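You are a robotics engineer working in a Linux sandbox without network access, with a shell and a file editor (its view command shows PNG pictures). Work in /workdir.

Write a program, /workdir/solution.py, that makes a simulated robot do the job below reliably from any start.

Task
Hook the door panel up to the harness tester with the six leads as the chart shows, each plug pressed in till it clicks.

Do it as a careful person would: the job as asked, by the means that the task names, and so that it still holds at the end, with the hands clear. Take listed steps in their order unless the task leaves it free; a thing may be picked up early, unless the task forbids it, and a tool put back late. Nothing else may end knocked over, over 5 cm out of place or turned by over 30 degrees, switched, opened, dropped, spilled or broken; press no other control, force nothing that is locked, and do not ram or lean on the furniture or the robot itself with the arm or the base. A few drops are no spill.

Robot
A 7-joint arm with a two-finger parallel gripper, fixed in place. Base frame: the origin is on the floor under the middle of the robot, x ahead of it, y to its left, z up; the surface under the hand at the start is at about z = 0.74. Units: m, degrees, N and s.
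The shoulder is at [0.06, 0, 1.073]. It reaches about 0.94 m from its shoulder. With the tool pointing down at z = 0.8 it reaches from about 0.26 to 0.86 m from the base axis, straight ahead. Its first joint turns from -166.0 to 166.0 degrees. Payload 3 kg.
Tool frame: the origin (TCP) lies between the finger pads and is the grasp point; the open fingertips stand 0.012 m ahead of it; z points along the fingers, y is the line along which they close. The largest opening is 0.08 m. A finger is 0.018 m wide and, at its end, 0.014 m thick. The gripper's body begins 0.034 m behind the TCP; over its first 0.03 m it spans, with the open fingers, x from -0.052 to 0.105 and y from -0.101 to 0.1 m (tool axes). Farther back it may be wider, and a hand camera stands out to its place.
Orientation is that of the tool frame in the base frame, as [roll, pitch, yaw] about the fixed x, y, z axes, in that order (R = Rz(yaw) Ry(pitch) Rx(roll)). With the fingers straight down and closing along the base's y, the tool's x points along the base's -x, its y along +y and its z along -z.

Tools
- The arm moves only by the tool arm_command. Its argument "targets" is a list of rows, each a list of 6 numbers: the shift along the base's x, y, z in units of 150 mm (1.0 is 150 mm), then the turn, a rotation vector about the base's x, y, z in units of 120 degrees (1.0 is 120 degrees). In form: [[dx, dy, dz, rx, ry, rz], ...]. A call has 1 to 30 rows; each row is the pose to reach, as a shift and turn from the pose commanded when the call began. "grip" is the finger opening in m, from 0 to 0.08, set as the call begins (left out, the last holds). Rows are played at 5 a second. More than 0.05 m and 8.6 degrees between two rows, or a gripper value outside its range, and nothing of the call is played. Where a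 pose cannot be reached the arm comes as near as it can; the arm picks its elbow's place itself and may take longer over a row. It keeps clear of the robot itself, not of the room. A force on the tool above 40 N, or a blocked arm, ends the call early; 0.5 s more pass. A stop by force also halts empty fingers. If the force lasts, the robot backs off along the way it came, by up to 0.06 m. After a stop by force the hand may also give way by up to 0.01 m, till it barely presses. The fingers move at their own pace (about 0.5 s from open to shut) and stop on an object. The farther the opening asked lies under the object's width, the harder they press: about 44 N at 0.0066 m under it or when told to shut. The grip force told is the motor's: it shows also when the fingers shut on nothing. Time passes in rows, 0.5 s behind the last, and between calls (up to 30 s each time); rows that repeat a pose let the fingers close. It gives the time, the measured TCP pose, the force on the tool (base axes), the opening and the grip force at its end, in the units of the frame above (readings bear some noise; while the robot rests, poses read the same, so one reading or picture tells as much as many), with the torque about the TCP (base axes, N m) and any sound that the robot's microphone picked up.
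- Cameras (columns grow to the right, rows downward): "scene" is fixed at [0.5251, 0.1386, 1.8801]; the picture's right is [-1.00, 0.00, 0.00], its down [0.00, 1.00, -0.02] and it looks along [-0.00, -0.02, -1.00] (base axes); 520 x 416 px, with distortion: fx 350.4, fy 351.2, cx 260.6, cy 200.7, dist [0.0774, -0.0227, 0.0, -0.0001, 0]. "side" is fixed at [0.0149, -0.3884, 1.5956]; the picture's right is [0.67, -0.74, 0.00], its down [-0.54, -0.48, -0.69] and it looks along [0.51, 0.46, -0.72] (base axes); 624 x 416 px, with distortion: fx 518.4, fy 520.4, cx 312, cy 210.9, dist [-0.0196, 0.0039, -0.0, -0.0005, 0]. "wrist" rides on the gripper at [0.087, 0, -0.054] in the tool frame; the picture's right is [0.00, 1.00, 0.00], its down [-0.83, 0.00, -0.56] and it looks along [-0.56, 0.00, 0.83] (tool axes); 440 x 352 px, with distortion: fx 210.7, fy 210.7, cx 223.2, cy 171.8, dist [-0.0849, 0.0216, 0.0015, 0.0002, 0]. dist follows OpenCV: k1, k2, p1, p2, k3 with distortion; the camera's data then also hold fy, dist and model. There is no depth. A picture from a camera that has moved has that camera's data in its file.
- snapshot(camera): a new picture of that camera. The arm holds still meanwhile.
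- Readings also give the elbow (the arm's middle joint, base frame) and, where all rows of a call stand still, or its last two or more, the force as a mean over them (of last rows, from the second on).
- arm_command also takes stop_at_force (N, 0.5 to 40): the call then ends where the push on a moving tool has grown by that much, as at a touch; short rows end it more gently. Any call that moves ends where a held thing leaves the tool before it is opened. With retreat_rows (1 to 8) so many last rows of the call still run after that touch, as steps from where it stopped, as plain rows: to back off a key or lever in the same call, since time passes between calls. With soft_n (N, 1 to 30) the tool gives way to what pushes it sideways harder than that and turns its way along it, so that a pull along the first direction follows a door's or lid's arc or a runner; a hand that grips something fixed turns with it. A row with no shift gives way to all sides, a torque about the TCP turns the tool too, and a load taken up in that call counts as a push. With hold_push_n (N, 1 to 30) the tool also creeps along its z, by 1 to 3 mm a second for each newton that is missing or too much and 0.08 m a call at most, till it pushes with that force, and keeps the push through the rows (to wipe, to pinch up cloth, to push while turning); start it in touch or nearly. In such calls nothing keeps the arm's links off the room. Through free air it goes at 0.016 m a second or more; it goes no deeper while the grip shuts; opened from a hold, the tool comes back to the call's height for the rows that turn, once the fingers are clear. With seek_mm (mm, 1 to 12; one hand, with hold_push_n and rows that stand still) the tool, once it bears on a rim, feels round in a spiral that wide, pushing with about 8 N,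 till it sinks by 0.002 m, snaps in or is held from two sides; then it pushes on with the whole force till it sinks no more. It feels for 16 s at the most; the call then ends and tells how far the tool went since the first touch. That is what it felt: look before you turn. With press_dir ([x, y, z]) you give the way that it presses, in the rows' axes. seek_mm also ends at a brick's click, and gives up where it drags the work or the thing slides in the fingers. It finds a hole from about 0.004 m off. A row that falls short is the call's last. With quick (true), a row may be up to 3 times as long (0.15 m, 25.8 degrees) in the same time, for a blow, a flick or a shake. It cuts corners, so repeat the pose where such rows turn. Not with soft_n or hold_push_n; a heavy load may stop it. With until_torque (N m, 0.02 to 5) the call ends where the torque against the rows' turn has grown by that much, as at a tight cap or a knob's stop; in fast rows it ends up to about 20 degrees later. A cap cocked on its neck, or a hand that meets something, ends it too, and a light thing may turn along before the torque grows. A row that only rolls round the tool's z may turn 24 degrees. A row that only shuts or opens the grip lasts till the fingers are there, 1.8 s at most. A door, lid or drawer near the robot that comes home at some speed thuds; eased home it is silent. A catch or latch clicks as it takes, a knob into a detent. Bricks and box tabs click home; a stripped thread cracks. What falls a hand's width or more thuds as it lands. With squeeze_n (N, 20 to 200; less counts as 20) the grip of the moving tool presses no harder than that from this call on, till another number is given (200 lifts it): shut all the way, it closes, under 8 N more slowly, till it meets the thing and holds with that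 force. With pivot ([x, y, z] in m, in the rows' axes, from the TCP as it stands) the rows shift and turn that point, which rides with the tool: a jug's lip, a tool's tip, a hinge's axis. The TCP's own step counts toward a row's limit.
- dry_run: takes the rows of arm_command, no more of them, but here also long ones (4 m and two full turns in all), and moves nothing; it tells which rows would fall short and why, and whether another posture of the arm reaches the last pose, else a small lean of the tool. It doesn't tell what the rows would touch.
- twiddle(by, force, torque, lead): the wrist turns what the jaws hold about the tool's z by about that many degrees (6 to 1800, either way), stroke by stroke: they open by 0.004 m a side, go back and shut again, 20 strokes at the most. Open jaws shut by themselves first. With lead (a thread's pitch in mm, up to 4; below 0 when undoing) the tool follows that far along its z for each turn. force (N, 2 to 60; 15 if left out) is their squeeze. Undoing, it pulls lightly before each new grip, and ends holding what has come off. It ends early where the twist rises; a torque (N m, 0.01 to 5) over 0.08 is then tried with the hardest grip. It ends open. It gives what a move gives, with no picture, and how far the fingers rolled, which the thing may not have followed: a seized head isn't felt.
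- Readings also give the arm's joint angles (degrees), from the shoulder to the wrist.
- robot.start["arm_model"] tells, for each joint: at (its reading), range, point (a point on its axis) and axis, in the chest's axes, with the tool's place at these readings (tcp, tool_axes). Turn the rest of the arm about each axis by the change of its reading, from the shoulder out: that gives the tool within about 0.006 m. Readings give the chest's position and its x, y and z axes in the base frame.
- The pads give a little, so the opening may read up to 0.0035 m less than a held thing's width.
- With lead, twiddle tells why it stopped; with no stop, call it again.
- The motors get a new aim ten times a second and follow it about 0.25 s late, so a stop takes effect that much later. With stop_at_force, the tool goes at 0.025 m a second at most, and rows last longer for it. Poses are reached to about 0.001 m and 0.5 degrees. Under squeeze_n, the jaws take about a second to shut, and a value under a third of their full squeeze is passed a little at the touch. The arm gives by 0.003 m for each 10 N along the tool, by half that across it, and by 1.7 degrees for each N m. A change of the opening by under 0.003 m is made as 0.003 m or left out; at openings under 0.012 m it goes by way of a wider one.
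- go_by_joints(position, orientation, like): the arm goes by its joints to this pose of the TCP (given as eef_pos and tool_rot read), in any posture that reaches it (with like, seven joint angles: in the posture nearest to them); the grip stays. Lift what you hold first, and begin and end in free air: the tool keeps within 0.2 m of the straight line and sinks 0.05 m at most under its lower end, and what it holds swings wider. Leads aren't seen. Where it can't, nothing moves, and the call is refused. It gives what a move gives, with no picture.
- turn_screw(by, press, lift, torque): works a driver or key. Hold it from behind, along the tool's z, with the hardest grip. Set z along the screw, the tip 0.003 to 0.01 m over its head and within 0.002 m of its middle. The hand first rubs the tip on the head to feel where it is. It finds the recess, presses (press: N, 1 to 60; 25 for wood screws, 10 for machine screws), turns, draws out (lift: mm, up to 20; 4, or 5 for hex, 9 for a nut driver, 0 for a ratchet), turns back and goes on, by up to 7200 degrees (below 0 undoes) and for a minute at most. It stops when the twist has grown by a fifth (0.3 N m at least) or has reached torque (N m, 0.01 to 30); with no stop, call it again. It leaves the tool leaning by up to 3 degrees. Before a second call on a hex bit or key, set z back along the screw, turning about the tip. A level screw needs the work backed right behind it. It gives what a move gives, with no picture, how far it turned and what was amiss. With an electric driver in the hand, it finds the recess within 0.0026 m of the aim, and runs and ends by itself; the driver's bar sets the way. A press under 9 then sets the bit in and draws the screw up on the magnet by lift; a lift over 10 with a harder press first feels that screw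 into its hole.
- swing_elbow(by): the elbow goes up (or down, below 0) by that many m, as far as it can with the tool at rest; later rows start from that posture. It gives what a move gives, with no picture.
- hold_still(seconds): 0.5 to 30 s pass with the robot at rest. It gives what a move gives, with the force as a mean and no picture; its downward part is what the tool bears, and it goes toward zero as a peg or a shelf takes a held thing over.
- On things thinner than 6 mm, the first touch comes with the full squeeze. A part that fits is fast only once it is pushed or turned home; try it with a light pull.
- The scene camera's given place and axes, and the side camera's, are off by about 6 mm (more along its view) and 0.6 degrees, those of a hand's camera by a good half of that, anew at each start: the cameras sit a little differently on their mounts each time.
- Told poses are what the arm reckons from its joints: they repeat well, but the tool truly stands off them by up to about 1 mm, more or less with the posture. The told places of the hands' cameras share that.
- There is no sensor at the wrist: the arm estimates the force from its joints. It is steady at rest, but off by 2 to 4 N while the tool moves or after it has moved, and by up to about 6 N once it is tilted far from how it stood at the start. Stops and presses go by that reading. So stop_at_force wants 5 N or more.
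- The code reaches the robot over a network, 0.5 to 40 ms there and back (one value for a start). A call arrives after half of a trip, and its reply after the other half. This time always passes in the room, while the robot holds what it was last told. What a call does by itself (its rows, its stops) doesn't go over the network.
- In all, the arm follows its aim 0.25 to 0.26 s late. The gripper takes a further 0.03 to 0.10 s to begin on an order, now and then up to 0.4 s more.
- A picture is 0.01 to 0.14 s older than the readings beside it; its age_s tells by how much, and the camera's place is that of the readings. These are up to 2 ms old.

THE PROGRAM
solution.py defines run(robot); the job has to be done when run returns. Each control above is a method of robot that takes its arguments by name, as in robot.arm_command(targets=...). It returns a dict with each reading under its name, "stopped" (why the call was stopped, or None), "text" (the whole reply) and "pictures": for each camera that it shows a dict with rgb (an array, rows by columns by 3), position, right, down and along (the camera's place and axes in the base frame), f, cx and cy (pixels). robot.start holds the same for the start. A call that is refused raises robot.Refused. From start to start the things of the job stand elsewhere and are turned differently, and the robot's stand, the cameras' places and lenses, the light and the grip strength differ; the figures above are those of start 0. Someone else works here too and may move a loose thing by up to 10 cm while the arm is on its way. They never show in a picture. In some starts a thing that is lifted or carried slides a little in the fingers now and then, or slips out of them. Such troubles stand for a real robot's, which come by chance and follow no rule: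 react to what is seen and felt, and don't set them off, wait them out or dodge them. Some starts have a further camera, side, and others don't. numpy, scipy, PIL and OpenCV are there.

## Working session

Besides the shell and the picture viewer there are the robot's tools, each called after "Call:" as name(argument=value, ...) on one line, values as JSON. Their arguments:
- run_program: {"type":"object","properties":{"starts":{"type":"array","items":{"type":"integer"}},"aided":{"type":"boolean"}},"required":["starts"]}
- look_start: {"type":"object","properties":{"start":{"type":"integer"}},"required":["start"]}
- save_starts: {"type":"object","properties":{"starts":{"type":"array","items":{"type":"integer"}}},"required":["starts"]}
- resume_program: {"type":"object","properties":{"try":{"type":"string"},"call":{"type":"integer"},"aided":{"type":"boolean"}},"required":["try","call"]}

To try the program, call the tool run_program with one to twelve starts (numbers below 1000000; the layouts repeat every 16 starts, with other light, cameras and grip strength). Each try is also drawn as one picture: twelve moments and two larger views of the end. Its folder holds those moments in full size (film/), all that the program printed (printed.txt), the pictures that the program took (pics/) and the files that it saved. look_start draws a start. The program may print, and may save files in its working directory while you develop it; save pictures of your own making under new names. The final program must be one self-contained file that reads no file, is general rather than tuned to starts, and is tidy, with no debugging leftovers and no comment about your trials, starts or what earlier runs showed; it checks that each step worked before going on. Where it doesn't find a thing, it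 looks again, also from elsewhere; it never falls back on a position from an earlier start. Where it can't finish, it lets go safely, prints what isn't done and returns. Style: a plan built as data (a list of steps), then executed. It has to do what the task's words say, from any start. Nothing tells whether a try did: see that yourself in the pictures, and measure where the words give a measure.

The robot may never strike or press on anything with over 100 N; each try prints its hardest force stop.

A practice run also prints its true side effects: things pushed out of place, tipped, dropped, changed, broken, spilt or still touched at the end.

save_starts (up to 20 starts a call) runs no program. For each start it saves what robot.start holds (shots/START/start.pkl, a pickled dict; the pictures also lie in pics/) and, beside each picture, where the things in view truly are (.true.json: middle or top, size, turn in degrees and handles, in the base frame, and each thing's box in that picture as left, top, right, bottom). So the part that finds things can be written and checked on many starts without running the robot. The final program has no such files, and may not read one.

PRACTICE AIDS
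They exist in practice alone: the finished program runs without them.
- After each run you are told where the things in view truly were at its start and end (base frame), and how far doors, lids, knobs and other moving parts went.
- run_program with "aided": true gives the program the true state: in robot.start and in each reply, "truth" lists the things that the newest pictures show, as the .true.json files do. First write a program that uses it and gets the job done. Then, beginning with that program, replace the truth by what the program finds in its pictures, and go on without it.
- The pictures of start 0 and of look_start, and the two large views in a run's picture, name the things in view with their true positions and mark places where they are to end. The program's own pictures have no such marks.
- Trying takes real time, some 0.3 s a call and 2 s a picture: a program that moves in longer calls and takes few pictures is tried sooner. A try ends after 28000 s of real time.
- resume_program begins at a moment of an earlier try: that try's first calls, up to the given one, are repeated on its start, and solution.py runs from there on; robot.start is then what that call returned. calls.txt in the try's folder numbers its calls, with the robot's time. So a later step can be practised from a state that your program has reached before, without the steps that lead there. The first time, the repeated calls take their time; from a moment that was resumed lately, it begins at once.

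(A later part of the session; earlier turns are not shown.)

```bash
cd /workdir && wc -l src/*.py && cat src/a_base.py src/b_arm.py
```

```text
  199 src/a_base.py
  151 src/b_arm.py
   99 src/c_boxes.py
   83 src/d_chart.py
  224 src/e_plugs.py
   82 src/e_z_hold.py
  147 src/f_bench.py
  547 src/g_job.py
   44 src/h_plan.py
  101 src/z_dev.py
    1 src/zz_run.py
 1678 total
"""Hook the door panel up to the harness tester with six leads, as the chart shows."""
import collections
import itertools

import cv2
import numpy as np
from scipy.optimize import least_squares, linear_sum_assignment, minimize
from scipy.spatial.transform import Rotation

# Sizes of the parts, in m.
TABLE_Z = 0.74
PITCH = 0.056                       # from socket to socket
RING = 0.0145                       # radius of the dark ring round a socket
SOCKET_X = (np.arange(6) - 2.5) * PITCH
BOX_END = 0.178                     # half length of either box
HEIGHT = {"tester": 0.060, "panel": 0.034}
DEPTH = {"tester": (-0.028, 0.086), "panel": (-0.108, 0.026)}   # about the socket row

X, Y, Z = np.eye(3)
DOWN = np.diag([-1.0, 1.0, -1.0])


class Trouble(Exception):
    """A step did not work; the message says what was seen or felt."""


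# ---------------------------------------------------------------- geometry

def turn(axis, degrees):
    return Rotation.from_rotvec(np.asarray(axis, float) * degrees, degrees=True).as_matrix()


def frame(position=(0, 0, 0), rotation=np.eye(3)):
    pose = np.eye(4)
    pose[:3, :3], pose[:3, 3] = rotation, position
    return pose


def nudge(six):
    """The frame of a shift (m) and a rotation vector (rad)."""
    return frame(six[:3], cv2.Rodrigues(np.array(six[3:6], float))[0])


def apply(pose, points):
    return np.asarray(points, float) @ pose[:3, :3].T + pose[:3, 3]


def inverse(pose):
    return frame(-pose[:3, :3].T @ pose[:3, 3], pose[:3, :3].T)


def shifted(pose, by):
    return frame(pose[:3, 3] + by, pose[:3, :3])


def unit(vector):
    return vector / np.linalg.norm(vector)


def heading(vector):
    return np.degrees(np.arctan2(vector[1], vector[0]))


def wrap(degrees, low=-180.0):
    return (degrees - low) % 360.0 + low


def angle_between(a, b):
    return np.degrees(np.arccos(np.clip(unit(a) @ unit(b), -1, 1)))


def hand(position, facing, tilt=0.0):
    """A tool pose whose camera looks toward the heading `facing`; tilt > 0 raises the camera."""
    return frame(position, turn(Z, facing) @ turn(Y, tilt) @ DOWN)


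def plane_points(pose, xs, ys):
    """A grid of points in a frame's x-y plane, rows along ys."""
    x, y = np.meshgrid(xs, ys)
    return apply(pose, np.stack([x, y, np.zeros_like(x)], -1))


def climb(merit, start, spread, rounds, count, keep):
    """The values near start that have the most merit, by sampling ever closer round the best."""
    random = np.random.default_rng(0)
    mean, shape = np.array(start, float), np.diag(np.square(spread))
    best = mean
    for _ in range(rounds):
        values = random.multivariate_normal(mean, shape, count)
        values[:2] = mean, best
        elite = values[np.argsort(-merit(values))[:keep]]
        best, shape = elite[0], 0.3 * shape + 0.7 * (elite - mean).T @ (elite - mean) / keep
        mean = elite.mean(0)
    return best


# ---------------------------------------------------------------- pictures

class Picture:
    """A picture with its camera model; `mount` corrects the camera's told place."""

    def __init__(self, data, mount=np.eye(4)):
        self.rgb = np.asarray(data["rgb"], np.float32)
        self.grey = self.rgb.mean(2)
        axes = Rotation.from_matrix(np.array([data["right"], data["down"], data["along"]]).T)
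        self.told = frame(data["position"], axes.as_matrix())
        self.pose = self.told @ mount
        self.focal = np.array([data["f"], data.get("fy", data["f"])])
        self.centre = np.array([data["cx"], data["cy"]])
        self.dist = np.array(data.get("dist", np.zeros(5)), float)

    def project(self, points, pose=None):
        local = apply(inverse(self.pose if pose is None else pose), points)
        depth = np.maximum(local[..., 2], 1e-3)
        x, y = np.clip(local[..., 0] / depth, -9, 9), np.clip(local[..., 1] / depth, -9, 9)
        k1, k2, p1, p2, k3 = self.dist
        r2 = np.minimum(x * x + y * y, 3.0)
        radial = 1 + r2 * (k1 + r2 * (k2 + r2 * k3))
        u = x * radial + 2 * p1 * x * y + p2 * (r2 + 2 * x * x)
        v = y * radial + 2 * p2 * x * y + p1 * (r2 + 2 * y * y)
        return np.stack([u, v], -1) * self.focal + self.centre

    def rays(self, pixels):
        matrix = np.array([[self.focal[0], 0, self.centre[0]],
                           [0, self.focal[1], self.centre[1]], [0, 0, 1]])
        flat = cv2.undistortPointsIter(np.array(pixels, float).reshape(-1, 1, 2), matrix,
                                       self.dist, None, None, (3, 20, 1e-9)).reshape(-1, 2)
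        rays = np.c_[flat, np.ones(len(flat))] @ self.pose[:3, :3].T
        return rays / np.linalg.norm(rays, axis=1, keepdims=True)

    def on_level(self, pixels, z):
        """Where the pixels' rays meet a level plane; rays that miss it end far away."""
        eye, rays = self.pose[:3, 3], self.rays(pixels)
        return eye + rays * (z - eye[2]) / np.minimum(rays[:, 2:], -1e-3)

    def sample(self, image, points, outside=0.0):
        """An image of this picture's size, read where a 2-D array of points shows."""
        pixels = self.project(points).astype(np.float32)
        return cv2.remap(image, pixels[..., 0], pixels[..., 1], cv2.INTER_LINEAR,
                         borderValue=(outside,) * 3)


# ---------------------------------------------------------------- the two boxes

class Box:
    """A box with six sockets. Its frame: on the top amid the row, x to the right, y away."""

    def __init__(self, name, x, y, z, yaw):
        self.name = name
        self.place = np.array([x, y, z, yaw], float)
        self.face = None                                        # the print on its top

    @property
    def pose(self):
        return frame(self.place[:3], turn(Z, self.place[3]))

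    @property
    def sockets(self):
        return apply(self.pose, np.outer(SOCKET_X, X))

    @property
    def away(self):
        return self.place[3] + 90


def ring_pattern(step, blur, reach):
    """How a socket looks from above: a dark ring round a dark hole."""
    count = int(round(reach / step))
    fine = (np.arange((2 * count + 1) * 5) - (5 * count + 2)) * step / 5
    radius = np.hypot(*np.meshgrid(fine, fine))
    light = 1.0 - (np.abs(radius - RING + 0.0008) < 0.0009) - (radius < 0.0048)
    light = cv2.GaussianBlur(light.astype(np.float32), (0, 0), blur / step * 5)
    return np.ascontiguousarray(light[2::5, 2::5])


def socket_rows(picture, name):
    """Rows of six sockets at the height of the named box, best first, as (score, Box, light)."""
    step, z = 0.002, TABLE_Z + HEIGHT[name]
    xs, ys = np.arange(0.1, 0.9, step), np.arange(-0.7, 0.7, step)
    top = picture.sample(picture.grey, plane_points(frame(Z * z), xs, ys))
    pixel = (picture.pose[2, 3] - z) / picture.focal[0]
    pattern = ring_pattern(step, 0.7 * pixel, 0.018)
    half = len(pattern) // 2
    padded = cv2.copyMakeBorder(top, half, half, half, half, cv2.BORDER_REPLICATE)
    match = cv2.matchTemplate(padded, pattern, cv2.TM_CCOEFF_NORMED)
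    mean = cv2.blur(top, (15, 15))
    match[cv2.blur(top * top, (15, 15)) - mean ** 2 < (0.06 * mean) ** 2 + 4] = 0
    peaks = np.argwhere((match == cv2.dilate(match, np.ones((9, 9)))) & (match > 0.4))
    peaks = peaks[np.argsort(-match[tuple(peaks.T)])[:80]]
    near = cv2.dilate(match, np.ones((3, 3)))
    rows = []
    for a, b in itertools.combinations(peaks, 2):
        if abs(np.linalg.norm(a - b) * step / (5 * PITCH) - 1) < 0.03:
            cells = tuple(np.rint(np.linspace(a, b, 6)).astype(int).T)
            middle = np.array([xs[0], ys[0]]) + (a + b)[::-1] / 2 * step
            yaw = wrap(heading((b - a)[::-1]) - heading(middle), -180) % 180 - 180 + heading(middle)
            score = (near[cells].mean() + near[cells].min()) / 2
            rows.append((score, Box(name, *middle, z, yaw), np.median(mean[cells])))
    return sorted(rows, key=lambda row: -row[0])


# ---------------------------------------------------------------- the arm

class Arm:
    """Moves the tool and keeps the newest readings."""

    def __init__(self, robot):
        self.robot, self.state = robot, robot.start
        self.model = robot.start["arm_model"]
        self.chest = frame(robot.start["chest position"], np.array(robot.start["chest axes"]).T)
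        self.correction, self.clicked = np.eye(4), False
        self.told_mount = inverse(self.pose) @ Picture(robot.start["pictures"]["wrist"]).told

    @property
    def pose(self):
        rotation = Rotation.from_euler("xyz", self.state["tool_rot"], degrees=True)
        return frame(self.state["eef_pos"], rotation.as_matrix())

    @property
    def position(self):
        return self.pose[:3, 3]

    @property
    def opening(self):
        return self.state["opening"]

    def snap(self, camera="wrist"):
        data = self.robot.snapshot(camera=camera)["pictures"][camera]
        return Picture(data, self.correction if camera == "wrist" else np.eye(4))

    def viewpoint(self, target, distance, facing, tilt):
        """The tool pose that has the target in the clear part of the hand's picture."""
        camera = hand((0, 0, 0), facing, tilt) @ self.told_mount
        return hand(target - apply(camera, unit(Z - 0.2 * Y) * distance), facing, tilt)

    def forward(self, joints):
        """The tool pose at these joint angles, and its Jacobian."""
        pose, axes, points = self.chest, [], []
        for axis, point, change in zip(self.model["axis"], self.model["point"],
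                                       joints - np.array(self.model["at"])):
            axes.append(pose[:3, :3] @ axis)
            points.append(apply(pose, point))
            spin = cv2.Rodrigues(np.radians(change) * np.array(axis))[0]
            pose = pose @ frame(point - spin @ point, spin)
        pose = pose @ frame(self.model["tcp"], np.array(self.model["tool_axes"]).T)
        return pose, np.vstack([np.cross(axes, pose[:3, 3] - np.array(points)).T, np.transpose(axes)])

    def posture(self, pose):
        """Joint angles for a pose with the elbow up, or None where there are none."""
        azimuth, facing, _ = self.parts(pose)
        joints = np.array([azimuth, 20, 0, 115, 0, 45, azimuth - facing])
        for _ in range(30):
            now, jacobian = self.forward(joints)
            error = np.r_[pose[:3, 3] - now[:3, 3],
                          cv2.Rodrigues(pose[:3, :3] @ now[:3, :3].T)[0].ravel()]
            if np.abs(error).max() < 1e-3:
                low, high = np.array(self.model["range"]).T
                return joints if np.all((joints > low + 4) & (joints < high - 4)) else None
            scaled = jacobian * [1, 1, 0.5, 1, 0.5, 1, 1]
            step = scaled.T @ np.linalg.solve(scaled @ scaled.T + 1e-4 * np.eye(6), error)
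            step = np.degrees(step) * [1, 1, 0.5, 1, 0.5, 1, 1]
            joints = joints + step * min(1.0, 20 / np.abs(step).max())
        return None

    def strain(self, pose):
        """How awkward a pose is for the arm: 0 is easy, infinite is out of reach."""
        joints = self.posture(pose)
        if joints is None:
            return np.inf
        excess = [abs(joints[4]) - 50, 5 - joints[5], abs(joints[6] + 45) - 130, 40 - joints[3], joints[3] - 160]
        return np.sum(np.maximum(excess, 0)) / 30

    def at_height(self, pose, z):
        """The pose at another height, drawn in where the arm is too short for it."""
        pose = shifted(pose, Z * (z - pose[2, 3]))
        arm = apply(pose, Z * -0.21) - apply(self.chest, self.model["point"][1])
        level = arm * (1, 1, 0)
        return shifted(pose, -unit(level) * max(np.linalg.norm(level) - np.sqrt(0.775 ** 2 - arm[2] ** 2), 0))

    @staticmethod
    def parts(pose):
        """A pose's azimuth, its facing within the wrist's range, and its lean."""
        azimuth = heading(pose[:3, 3])
        upright = Rotation.from_matrix(pose[:3, :3] @ DOWN)
        _, _, z, w = upright.as_quat()
        facing = wrap(2 * np.degrees(np.arctan2(z, w)), azimuth - 135)
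        lean = (Rotation.from_matrix(turn(Z, -facing)) * upright).as_rotvec(degrees=True)
        return azimuth, facing, lean

    def line(self, start, goal, step=0.04):
        """Poses from start to goal that turn the way the wrist can."""
        (_, facing0, lean0), (_, facing1, lean1) = self.parts(start), self.parts(goal)
        swing = np.hypot(facing1 - facing0, np.linalg.norm(lean1 - lean0))
        count = int(max(np.linalg.norm(goal[:3, 3] - start[:3, 3]) / step, swing / 7.5)) + 1
        return [frame(start[:3, 3] + share * (goal[:3, 3] - start[:3, 3]),
                      turn(Z, facing0 + share * (facing1 - facing0))
                      @ turn(lean0 + share * (lean1 - lean0), 1.0) @ DOWN)
                for share in np.arange(1, count + 1) / count]

    def across(self, start, goal, z, step):
        """Poses from above start to above goal at this height, all within reach."""
        first = self.at_height(start, z)
        return [first] + [self.at_height(pose, z) for pose in self.line(first, self.at_height(goal, z), step)]

    def play(self, poses, **options):
        """Run through the poses; returns why the arm stopped early, or None."""
        while poses:
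            start, rows = self.pose, []
            for pose in poses[:30]:
                spin = Rotation.from_matrix(pose[:3, :3] @ start[:3, :3].T).as_rotvec(degrees=True)
                if np.linalg.norm(spin) > 165 and rows:
                    break
                rows.append([*((pose[:3, 3] - start[:3, 3]) / 0.15).tolist(), *(spin / 120).tolist()])
            self.state = self.robot.arm_command(targets=rows, **options)
            self.clicked |= any(word in str(self.state.get("heard")) for word in ("snap", "click"))
            poses = poses[len(rows):]
            if self.state["stopped"]:
                return self.state["stopped"]
            if poses and np.linalg.norm(self.position - start[:3, 3] - np.array(rows[-1][:3]) * 0.15) > 0.006:
                return "fell short"
        return None

    def go(self, *goals, step=0.04, **options):
        poses, start = [], self.pose
        for goal in goals:
            poses += self.line(start, goal, step)
            start = goal
        return self.play(poses, **options)

    def touch(self, *goals):
        """A slow move that ends at a touch; returns whether it arrived."""
        self.go(*goals, stop_at_force=10)
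        return np.linalg.norm(self.position - goals[-1][:3, 3]) < 0.004

    def ease(self):
        """Take the load off a tool that presses down."""
        push = self.state["contact_force"][2]
        if push > 6:
            self.play([shifted(self.pose, Z * 0.0003 * push)] * 2)

    @property
    def twisted(self):
        """Whether the shoulder has wandered off its plain posture."""
        return abs(self.state["joint angles"][2]) > 25

    def untwist(self, pose):
        """Take up the plain posture at a pose high in free air."""
        self.state = self.robot.go_by_joints(
            position=pose[:3, 3].tolist(), like=self.posture(pose).tolist(),
            orientation=Rotation.from_matrix(pose[:3, :3]).as_euler("xyz", degrees=True).tolist())
```

```bash
cd /workdir && cat src/g_job.py | head -420
```

```text
# ---------------------------------------------------------------- the job

CRUISE_Z = TABLE_Z + 0.26           # the tool passes over the plugged leads at this height
HANG_Z = TABLE_Z + CABLE + 0.05     # a lead hangs clear of the table from this height
HANG_OFF = 0.05                     # and this far behind the held plug
UPRIGHT = 12.0                      # a plug is stood up to this angle from the fingers' line
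LIGHT_GRIP, FIRM_GRIP = 20, 200
PUSH = 28


def cheapest(options, extra):
    """The best of some (cost, thing), where extra(thing) is a further cost that is slow to find."""
    best = (np.inf, None)
    for cost, thing in sorted(options, key=lambda option: option[0]):
        if cost >= best[0]:
            break
        best = min(best, (cost + extra(thing), thing), key=lambda option: option[0])
    return best[1]


def backed(pose, by):
    """A tool pose drawn back along its fingers."""
    return pose @ frame(Z * -by)


def is_plug(opening):
    return THICK - 0.002 < opening < WIDE + 0.0012


class Job:
    """The robot's actions, and what it has learnt about the bench."""

    def __init__(self, robot):
        self.robot, self.arm = robot, Arm(robot)
        self.bench = self.balance = self.wiring = None
        self.lead = self.hold = None                            # the colour in work, and its plug in the fingers
        self.last_seen = {}                                     # colour -> where a loose plug lay
        self.views = []                                         # the newest pair of views
        self.attempt = 0                                        # how often the present step has failed
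        self.tried = []                                         # the grasps tried on a plug as it lies now

    # ------------------------------------------------------------ moving and looking

    def move(self, *goals, **options):
        """A move through free air."""
        why = self.arm.go(*goals, **options)
        if why:
            raise Trouble(f"the arm stopped: {why}")
        if np.linalg.norm(self.arm.position - goals[-1][:3, 3]) > 0.006:
            raise Trouble("the arm fell short")

    def travel(self, goal, **options):
        """Up, across and down to the goal with an empty hand."""
        start = self.arm.pose
        floor = max(start[2, 3], goal[2, 3])
        for z in (floor, max(floor, CRUISE_Z), max(floor, CRUISE_Z + 0.1)):
            above = self.arm.across(start, goal, z, 0.035)
            if not self.bench or all(self.bench.is_free(pose, 0.015) for pose in above[1:]):
                break
        self.move(*above, goal, goal, **options)

    def park(self):
        """Take the hand high above the bench, with the arm in its plain posture."""
        azimuth = heading(self.bench.top[:3, 3] if self.bench else self.arm.position)
        home = hand(turn(Z, azimuth) @ (0.56, 0, TABLE_Z + 0.41), azimuth)
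        self.travel(home)
        if self.arm.twisted:
            self.arm.untwist(home)

    def snap(self):
        """A picture from the hand; it also keeps the boxes' places up to date."""
        picture = self.arm.snap()
        for box in self.bench.boxes:
            follow(picture, box)
        return picture

    def view(self):
        view = View(self.snap(), self.balance)
        self.bench.mask(view)
        pose, half = self.arm.pose, self.arm.opening / 2
        view.blank(apply(pose, block((-0.03, -0.1, -0.05), (0.027, 0.1, -0.033))), [view.open])
        for side in (-1, 1):
            finger = taper(-0.034, (0.012, 0.014), 0.013, (0.010, 0.008)) + Y * (half + 0.0075)
            finger[0::2, 1] += 0.006
            view.blank(apply(pose, finger * (1, side, 1)), [view.open])
        return view

    def look_at(self, target, distance, turned=0, tilt=15):
        """Two views of a place on the table, from points well apart."""
        options = []
        for facing, less, further in itertools.product((0, -40, 40, 80, -80), range(0, tilt + 16, 15),
                                                       (0, 0.04, 0.08, 0.14)):
            centre = self.arm.viewpoint(target, distance + further, heading(target) + facing, tilt - less)
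            pair = [shifted(centre, centre[:3, 1] * side * 0.3 * distance) for side in (-1, 1)]
            options.append((abs(facing - turned) / 80 + less / 40 + further * 12, pair))

        def extra(pair):
            free = all(self.bench.is_free(pose, 0.02) for pose in pair)
            return sum(map(self.arm.strain, pair)) if free else np.inf

        pair = cheapest(options, extra)
        if pair is None:
            raise Trouble("there is no place to look from")
        self.views = []
        for pose in sorted(pair, key=lambda pose: np.linalg.norm(pose[:3, 3] - self.arm.position)):
            self.travel(pose, grip=0.08)
            self.views.append(self.view())
        self.bench.note_litter(self.views)

    # ------------------------------------------------------------ getting to know the bench

    def rough_boxes(self):
        """Find both boxes: where the fixed cameras show a row of sockets, else all round."""
        places = [(box.place[:3], box.away) for data in self.robot.start["pictures"].values()
                  for score, box, _ in socket_rows(Picture(data), "tester")[:2] if score > 0.7]
        places = places[:2] + [(apply(frame(Z * TABLE_Z, turn(Z, a)), X * 0.58), a) for a in (0, 40, -40, 75, -75)]
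        for place, away in places[self.attempt:]:
            self.travel(self.arm.viewpoint(place, 0.36, away, 15), grip=0.08)
            picture = self.arm.snap()
            boxes = find_boxes(picture)
            if boxes:
                return picture, boxes
        raise Trouble("the tester and the panel were not found")

    def survey(self):
        """Measure the boxes, the hand camera's mounting and the chart's place; read the chart."""
        overview, (tester, panel) = self.rough_boxes()
        gap, pictures = (tester.place[:3] + panel.place[:3]) / 2, [overview]
        for along, facing, tilt in ((0, 165, 12), (-0.03, 80, 0), (0, 0, 0), (0.03, -65, 22)):
            self.travel(self.arm.viewpoint(gap + tester.pose[:3, 0] * along, 0.21, tester.away + facing, tilt))
            pictures.append(self.arm.snap())
        self.travel(self.arm.viewpoint(apply(panel.pose, Y * -0.03), 0.2, panel.away, 20))
        labels = self.arm.snap()
        pictures.append(labels)
        self.arm.correction = adjust(pictures, (tester, panel))
        for box in (tester, panel):
            prints = np.ma.masked_invalid([top_print(picture, box) for picture in pictures])
            box.face = np.float32(np.ma.median(prints, 0).filled(0))
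        paper = labels.sample(labels.rgb, plane_points(panel.pose, np.arange(-0.16, 0.16, 0.001),
                                                       np.arange(-0.04, -0.027, 0.001))).reshape(-1, 3)
        white = paper[paper.sum(1) > np.percentile(paper.sum(1), 70)].mean(0)
        self.balance = white.mean() / white
        for along in (0, -0.1, 0.1):
            self.travel(self.arm.viewpoint(apply(tester.pose, (along, 0.23, 0.1)), 0.34, tester.away, -25))
            try:
                sheet = self.arm.snap()
                chart = find_chart(sheet, tester)
                self.wiring = read_chart(sheet, chart, labels, panel)
                self.bench = Bench(tester, panel, chart)
                return
            except Trouble as trouble:
                print(f"{trouble}; looking from elsewhere")
        raise Trouble("the chart could not be read")

    def loose_plugs(self, colour, around, reach):
        """The unplugged plugs of this colour in the newest views."""
        seated = [box.sockets[index] + Z * LONG / 2 for box, index in self.bench.sockets_of(colour)]
        plugs = [pose for _, pose in find_plugs(self.views, colour, around, reach)
                 if all(np.linalg.norm(pose[:3, 3] - place) > 0.025 for place in seated)][:2 - len(seated)]
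        if plugs:
            self.last_seen[colour] = np.mean([pose[:3, 3] for pose in plugs
                                              if np.linalg.norm((pose - plugs[0])[:3, 3]) < 0.12], 0)
        return plugs

    def scan_table(self):
        """Note where the leads lie."""
        for side in (1, -1):
            place = apply(self.bench.top, (0.3 * side, 0.07, 0))
            self.look_at(place, 0.36)
            for colour, _, _ in self.wiring:
                if colour not in self.last_seen:
                    self.loose_plugs(colour, place, 0.27)

    def locate(self):
        """Look for the lead's loose plugs: where they were, then all over the table."""
        places = [apply(self.bench.top, (x, y, 0)) for x, y in
                  ((-0.3, 0.07), (0.3, 0.07), (0, 0.03), (-0.45, 0), (0.45, 0), (-0.25, 0.2), (0.25, 0.2))]
        if self.lead in self.last_seen:
            places.sort(key=lambda place: np.linalg.norm(place - self.last_seen[self.lead]))
            places.insert(0, None)
        turned = (0, 40, -40, 80)[self.attempt % 4]
        for place in places:
            try:
                if place is not None:
                    self.look_at(place, 0.36, turned)
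                    if not self.loose_plugs(self.lead, place, 0.27):
                        continue
                for _ in range(2):
                    place = self.last_seen[self.lead]
                    self.look_at(place, 0.23, turned)
                    plugs = self.loose_plugs(self.lead, place, 0.15)
                    if not plugs or np.linalg.norm(self.last_seen[self.lead] - place) < 0.06:
                        break
                if plugs:
                    return plugs
            except Trouble as trouble:
                print(f"{trouble}; looking from elsewhere")
        raise Trouble(f"no loose {self.lead} plug was found")

    # ------------------------------------------------------------ picking a plug up

    def set_on(self, pose, opening, floor, clutter):
        """A grasp raised until the fingers clear the floor, and its cost by what lies there or failed there."""
        fingers = apply(pose, finger_points(opening))
        rise = max(floor - fingers[:, 2].min(), 0)
        pose, fingers = shifted(pose, Z * rise), fingers + Z * rise
        low = fingers[fingers[:, 2] < floor + 0.014][None]
        crowd = np.min([picture.sample(mask, low) for picture, mask in clutter], 0).sum() if low.size else 0
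        again = sum(np.exp(-np.linalg.norm((pose - other)[:3, 3]) / 0.02 - np.linalg.norm((pose - other)[:3, :3]))
                    for other in self.tried)
        return pose, crowd / 8 + rise * 60 + 1.5 * again

    def awkwardness(self, pose, opening):
        """The cost of coming down to a grasp, by the room and the strain; infinite where it cannot be done."""
        room = min(self.bench.room(backed(pose, by), opening) for by in (0.003, 0.05))
        if room < 0.003:
            return np.inf
        return max(0.01 - room, 0) * 50 + max(self.arm.strain(pose), self.arm.strain(backed(pose, 0.05)))

    def grasps(self, plug, narrow_cost):
        """Ways to take a plug, as (cost, (tool pose, hold, opening, plug))."""
        clutter = [(view.picture, view.clutter()) for view in self.views]
        floor = self.bench.floor(plug[:3, 3]) + 0.003
        for wide, flip, angle, roll, skew in itertools.product(
                (True, False), (0, 180), range(-90, 91, 10), (0, -12, 12, -22, 22, -34, 34), (0, -14, 14)):
            hold = Hold((0.002 * np.sign(angle), 0, 0.004) + turn(Y, angle)[:, 2] * 0.003, angle, wide)
            pose = (plug @ frame(rotation=turn(Z, flip + roll)) @ inverse(hold.pose)
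                    @ frame(rotation=turn(Z, skew)))
            lean = angle_between(pose[:3, 2], -Z)
            if lean > 42:
                continue
            opening = hold.width + 0.009 + 0.0002 * abs(roll) + 0.0004 * abs(skew)
            pose, cost = self.set_on(pose, opening, floor, clutter)
            hold.middle = apply(inverse(pose), plug[:3, 3]) * (1, 0, 1)
            cost += (max(abs(angle) - 15, 0) / 50 + (abs(roll) / 20) ** 2 + abs(skew) / 14 + lean / 150
                     + 1.2 * (angle < 0) + narrow_cost * (not wide) + 250 * max(hold.middle[2] - 0.0135, 0))
            if hold.middle[2] < 0.0175:
                yield cost, (pose, hold, opening, plug)

    def best_grasp(self, plugs, box, index):
        """The best way to take one of the plugs for this socket, or None where the hand has no room."""
        narrow = self.insertion(Hold((-0.005, 0, 0.012), UPRIGHT, False), box, index, box.place[:3])
        options = [option for plug in plugs for option in self.grasps(plug, 4.0 * (narrow is None))]
        return cheapest(options, lambda grasp: self.awkwardness(grasp[0], grasp[2]))

    def come_round(self, pose, hold, opening):
        """Bring the open fingers round a plug: from above or, if something lies beside it, along its length."""
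        above = backed(pose, 0.025)
        self.move(above)
        if self.arm.touch(pose):
            return
        for way in np.array((-0.03, 0.03)) * np.copysign(1, hold.angle):
            aside = unit(pose[:3, 0] * (1, 1, 0)) * way
            if self.awkwardness(shifted(pose, aside), opening) < np.inf:
                self.move(backed(self.arm.pose, 0.015), shifted(above, aside), step=0.015)
                if self.arm.touch(shifted(pose, aside)) and self.arm.touch(pose):
                    return
        raise Trouble("something was in the way")

    def pick(self, grasp, plugs):
        pose, hold, opening, plug = grasp
        self.tried.append(pose)
        for x, y, _ in apply(inverse(pose), [other[:3, 3] for other in plugs]):
            if abs(x) < 0.025 and 0.02 < abs(y) < opening / 2 + 0.025:
                pose = pose @ frame(Y * -np.copysign(0.002, y))
        self.travel(backed(pose, 0.05), grip=opening)
        score, seen = PlugFit([self.view()], self.lead).near(plug)
        if score < 0.3 or np.linalg.norm((seen - plug)[:3, 3]) > 0.007:
            raise Trouble("the plug is no longer where it lay")
        self.come_round(seen @ inverse(plug) @ pose, hold, opening)
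        self.arm.play([self.arm.pose], grip=0.0, squeeze_n=LIGHT_GRIP)
        width = self.arm.opening
        if not THICK - 0.002 < width < np.hypot(THICK, WIDE) + 0.001:
            raise Trouble(f"the fingers closed to {width:.4f} m, which is no plug")
        self.hold = Hold(hold.middle, hold.angle, width > (THICK + WIDE) / 2 - 0.0003)
        self.move(shifted(self.arm.pose, Z * 0.06), step=0.02)
        self.hold.wide = self.arm.opening > (THICK + WIDE) / 2 - 0.0003
        self.measure(beyond=10)

    def pinch(self, plug):
        """Take the lead by its cable, close to a plug that the hand cannot get at."""
        centre, views, opening, options = plug[:3, 3], self.views, 0.022, []
        self.look_at(centre, 0.23, tilt=45)
        clutter = [(view.picture, view.clutter()) for view in views]
        for point, direction in cable_runs(views + self.views, self.lead, centre, 0.13):
            apart = np.linalg.norm(point - centre)
            for flip, tilt in itertools.product((0, 180), (0, 20, -20, 35, -35) if 0.035 < apart < 0.12 else ()):
                pose, cost = self.set_on(backed(hand(point, direction + flip, tilt), 0.006), opening,
                                         self.bench.floor(point) + 0.0005, clutter)
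                options.append((cost + apart * 15 + abs(tilt) / 50 + 3 * max(plug[:3, 2] @ unit(point - centre), 0), pose))
        pose = cheapest(options, lambda pose: self.awkwardness(pose, opening))
        if pose is None:
            raise Trouble("the hand has no room to take the lead")
        self.tried.append(pose)
        self.travel(backed(pose, 0.05), grip=opening)
        self.move(backed(pose, 0.025))
        self.arm.touch(pose)
        self.arm.play([self.arm.pose], grip=0.0, squeeze_n=LIGHT_GRIP)
        if not 0.0008 < self.arm.opening < 0.009:
            raise Trouble("the fingers missed the cable")
        ahead = np.copysign(np.linalg.norm(centre - pose[:3, 3]), apply(inverse(pose), centre)[0])
        self.hold = Hold((ahead, 0, 0.004), np.copysign(90, ahead), True)
        self.move(shifted(self.arm.pose, Z * 0.06), step=0.02)

    def measure(self, beyond=0):
        """See how the plug sits in the fingers, heeding turns beyond so many degrees; returns the picture."""
        if not is_plug(self.arm.opening):
            raise Trouble(f"the fingers stand at {self.arm.opening:.4f} m: the plug is askew or has slipped out")
        picture = self.snap()
        match, seen = fit_hold(picture, self.arm.pose, self.lead, self.balance, self.hold)
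        change = max(abs(seen.angle - self.hold.angle), np.linalg.norm(seen.middle - self.hold.middle) / 0.0005)
        if match > 0.26 and self.hold.angle > -40 and change > beyond:
            self.hold = seen
        return picture

    # ------------------------------------------------------------ standing a plug up

    def walls(self):
        """Top edges to lever a plug's nose against, as (point, outward direction)."""
        for box, y in ((self.bench.tester, 0.06), (self.bench.tester, 0.03), (self.bench.tester, 0.0),
                       (self.bench.panel, -0.035)):
            for side in (-1, 1):
                yield apply(box.pose, (side * BOX_END, y, 0)), box.pose[:3, 0] * side

    def levering(self, edge, outward, lean, skew):
        """Tool poses that swing the held plug into line by leaning its nose on a wall, and the new hold."""
        hold, sign = self.hold, np.sign(self.hold.angle)
        axis = hold.pose[:3, 2]
        lever = (hold.tip - Z * 0.003) @ axis + 0.005
        pivot = hold.tip - axis * lever
        outward = turn(Z, skew) @ outward
        half, across = (0.0035, 0.005) if hold.wide else (0.005, 0.0035)
        edge = edge + outward * across * abs(np.tan(np.radians(skew)))
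        lean = min(lean, abs(hold.angle) - UPRIGHT)
        slants = np.linspace(abs(hold.angle) - lean, UPRIGHT, int((abs(hold.angle) - lean - UPRIGHT) / 4) + 2)
        stages = [(slant, lean) for slant in slants] + [(UPRIGHT, a) for a in np.linspace(lean, 0, int(lean / 4) + 2)]
        poses = []
        for slant, tilt in stages:
            sin, cos = np.sin(np.radians(slant)), np.cos(np.radians(slant))
            depth = np.interp(slant, (UPRIGHT, 60), (0.008, 0.015))
            place = edge + outward * (lever * sin + half * cos) + Z * (lever * cos - depth)
            poses.append(hand(place, heading(outward * sign), -sign * tilt) @ frame(-pivot))
        after = Hold(pivot + turn(Y, sign * UPRIGHT)[:, 2] * (lever - TIP), sign * UPRIGHT, hold.wide)
        return [shifted(poses[0], outward * 0.006)] + poses, after, outward

    def stand_up(self):
        """Turn the held plug until it points along the fingers."""
        anchor, options = self.bench.anchor(self.lead), []
        for (edge, outward), lean, skew in itertools.product(self.walls(), (24, 16, 8, 0), (0, -25, 25)):
            if anchor is None or np.linalg.norm(edge - anchor) < CABLE - 0.085:
                cost = np.linalg.norm(edge - self.arm.position) * 5 + (24 - lean) / 40 + abs(skew) / 50
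                options.append((cost + 3 * (outward @ self.bench.outward(self.arm.position) < 0),
                                self.levering(edge, outward, lean, skew)))

        def extra(option):
            poses = option[0]
            if min(self.bench.room(pose, self.hold.width) for pose in poses[::3] + poses[-1:]) < 0.003:
                return np.inf
            return max(self.arm.strain(poses[0]), self.arm.strain(poses[-1]))

        best = cheapest(options, extra)
        if best is None:
            raise Trouble("there is no wall to stand the plug up against")
        poses, after, outward = best
        self.carry(shifted(poses[0], Z * 0.03 + outward * 0.008), TABLE_Z + 0.15)
        if not self.arm.touch(poses[0]):
            raise Trouble("something was in the way")
        self.move(*poses[1:], squeeze_n=LIGHT_GRIP)
        self.hold = after
        self.move(shifted(self.arm.pose, outward * 0.004), shifted(self.arm.pose, outward * 0.015 + Z * 0.04), step=0.02)
        self.measure()

    # ------------------------------------------------------------ carrying a lead

    def carry(self, goal, z):
        """Take the held plug over to a goal at about this height, as far as its lead allows."""
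        start, anchor = self.arm.pose, self.bench.anchor(self.lead)
        for z in (max(z, goal[2, 3]), max(CRUISE_Z, goal[2, 3])):
            across = self.arm.across(start, goal, z, 0.025)
            if min(self.bench.room(pose, WIDE) for pose in across) > 0.01:
                break
        if anchor is not None:
            leash = CABLE - 0.085 - abs(self.hold.middle[0])
            for pose in across:
                apart = np.linalg.norm((pose[:3, 3] - anchor)[:2])
                top = anchor[2] + np.sqrt(max(leash ** 2 - apart ** 2, 0))
                pose[2, 3] = min(z, max(top, min(start[2, 3], goal[2, 3])))
        self.move(*across, goal, step=0.03)

    def lay_tail(self, place, goal):
        """Lift a free lead clear, lay its hanging end at a place, and come down to the goal."""
        start = self.arm.pose
        over = frame(place + unit(goal[:3, 0] * (1, 1, 0)) * np.copysign(HANG_OFF, self.hold.angle), goal[:3, :3])
        z = HANG_Z + 0.17 * (np.linalg.norm((start - over)[:2, 3]) > 0.25)
        self.move(self.arm.at_height(start, HANG_Z), *self.arm.across(start, over, z, 0.027), step=0.03)
        way = goal[:3, 3] - over[:3, 3]
        level = unit(way * (1, 1, 0))
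        arc = [shifted(over, radius * (level * np.cos(a) + Z * np.sin(a)))
               for a, radius in zip(np.linspace(np.pi / 2, np.arctan2(way[2], way @ level), 12),
                                    np.linspace(CABLE - 0.06, np.linalg.norm(way), 12))]
        self.move(*(self.arm.at_height(pose, pose[2, 3]) for pose in arc), goal, step=0.025)

    def put_down(self):
        """Lay the held plug on a clear part of the table, away from where it lay."""
        sockets, shunned = self.bench.sockets_of(self.lead), self.tried[-1][:3, 3] * (1, 1, 0) + Z * TABLE_Z
        if sockets:
            place = self.bench.tail_place(*sockets[0], [self.lead], shunned)[1]
            nose = heading(place - self.bench.anchor(self.lead))
        else:
            place = self.bench.lead_place(self.arm.position, [self.lead], shunned)[1]
            nose = heading(-self.bench.outward(place))
        options = []
        for swing, lean in itertools.product(range(-135, 181, 45), (30, 15, 0)):
            tilt = np.copysign(np.clip(90 - abs(self.hold.angle), 0, lean), self.hold.angle)
            pose = hand(place + Z * 0.05, nose + swing + 180 * (self.hold.angle > 0), tilt) @ frame(-self.hold.middle)
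            options.append((abs(swing) / 90 - abs(tilt) / 60, pose))
        goal = cheapest(options, lambda pose: self.awkwardness(shifted(pose, Z * -0.035), 0.03))
        if goal is None:
```

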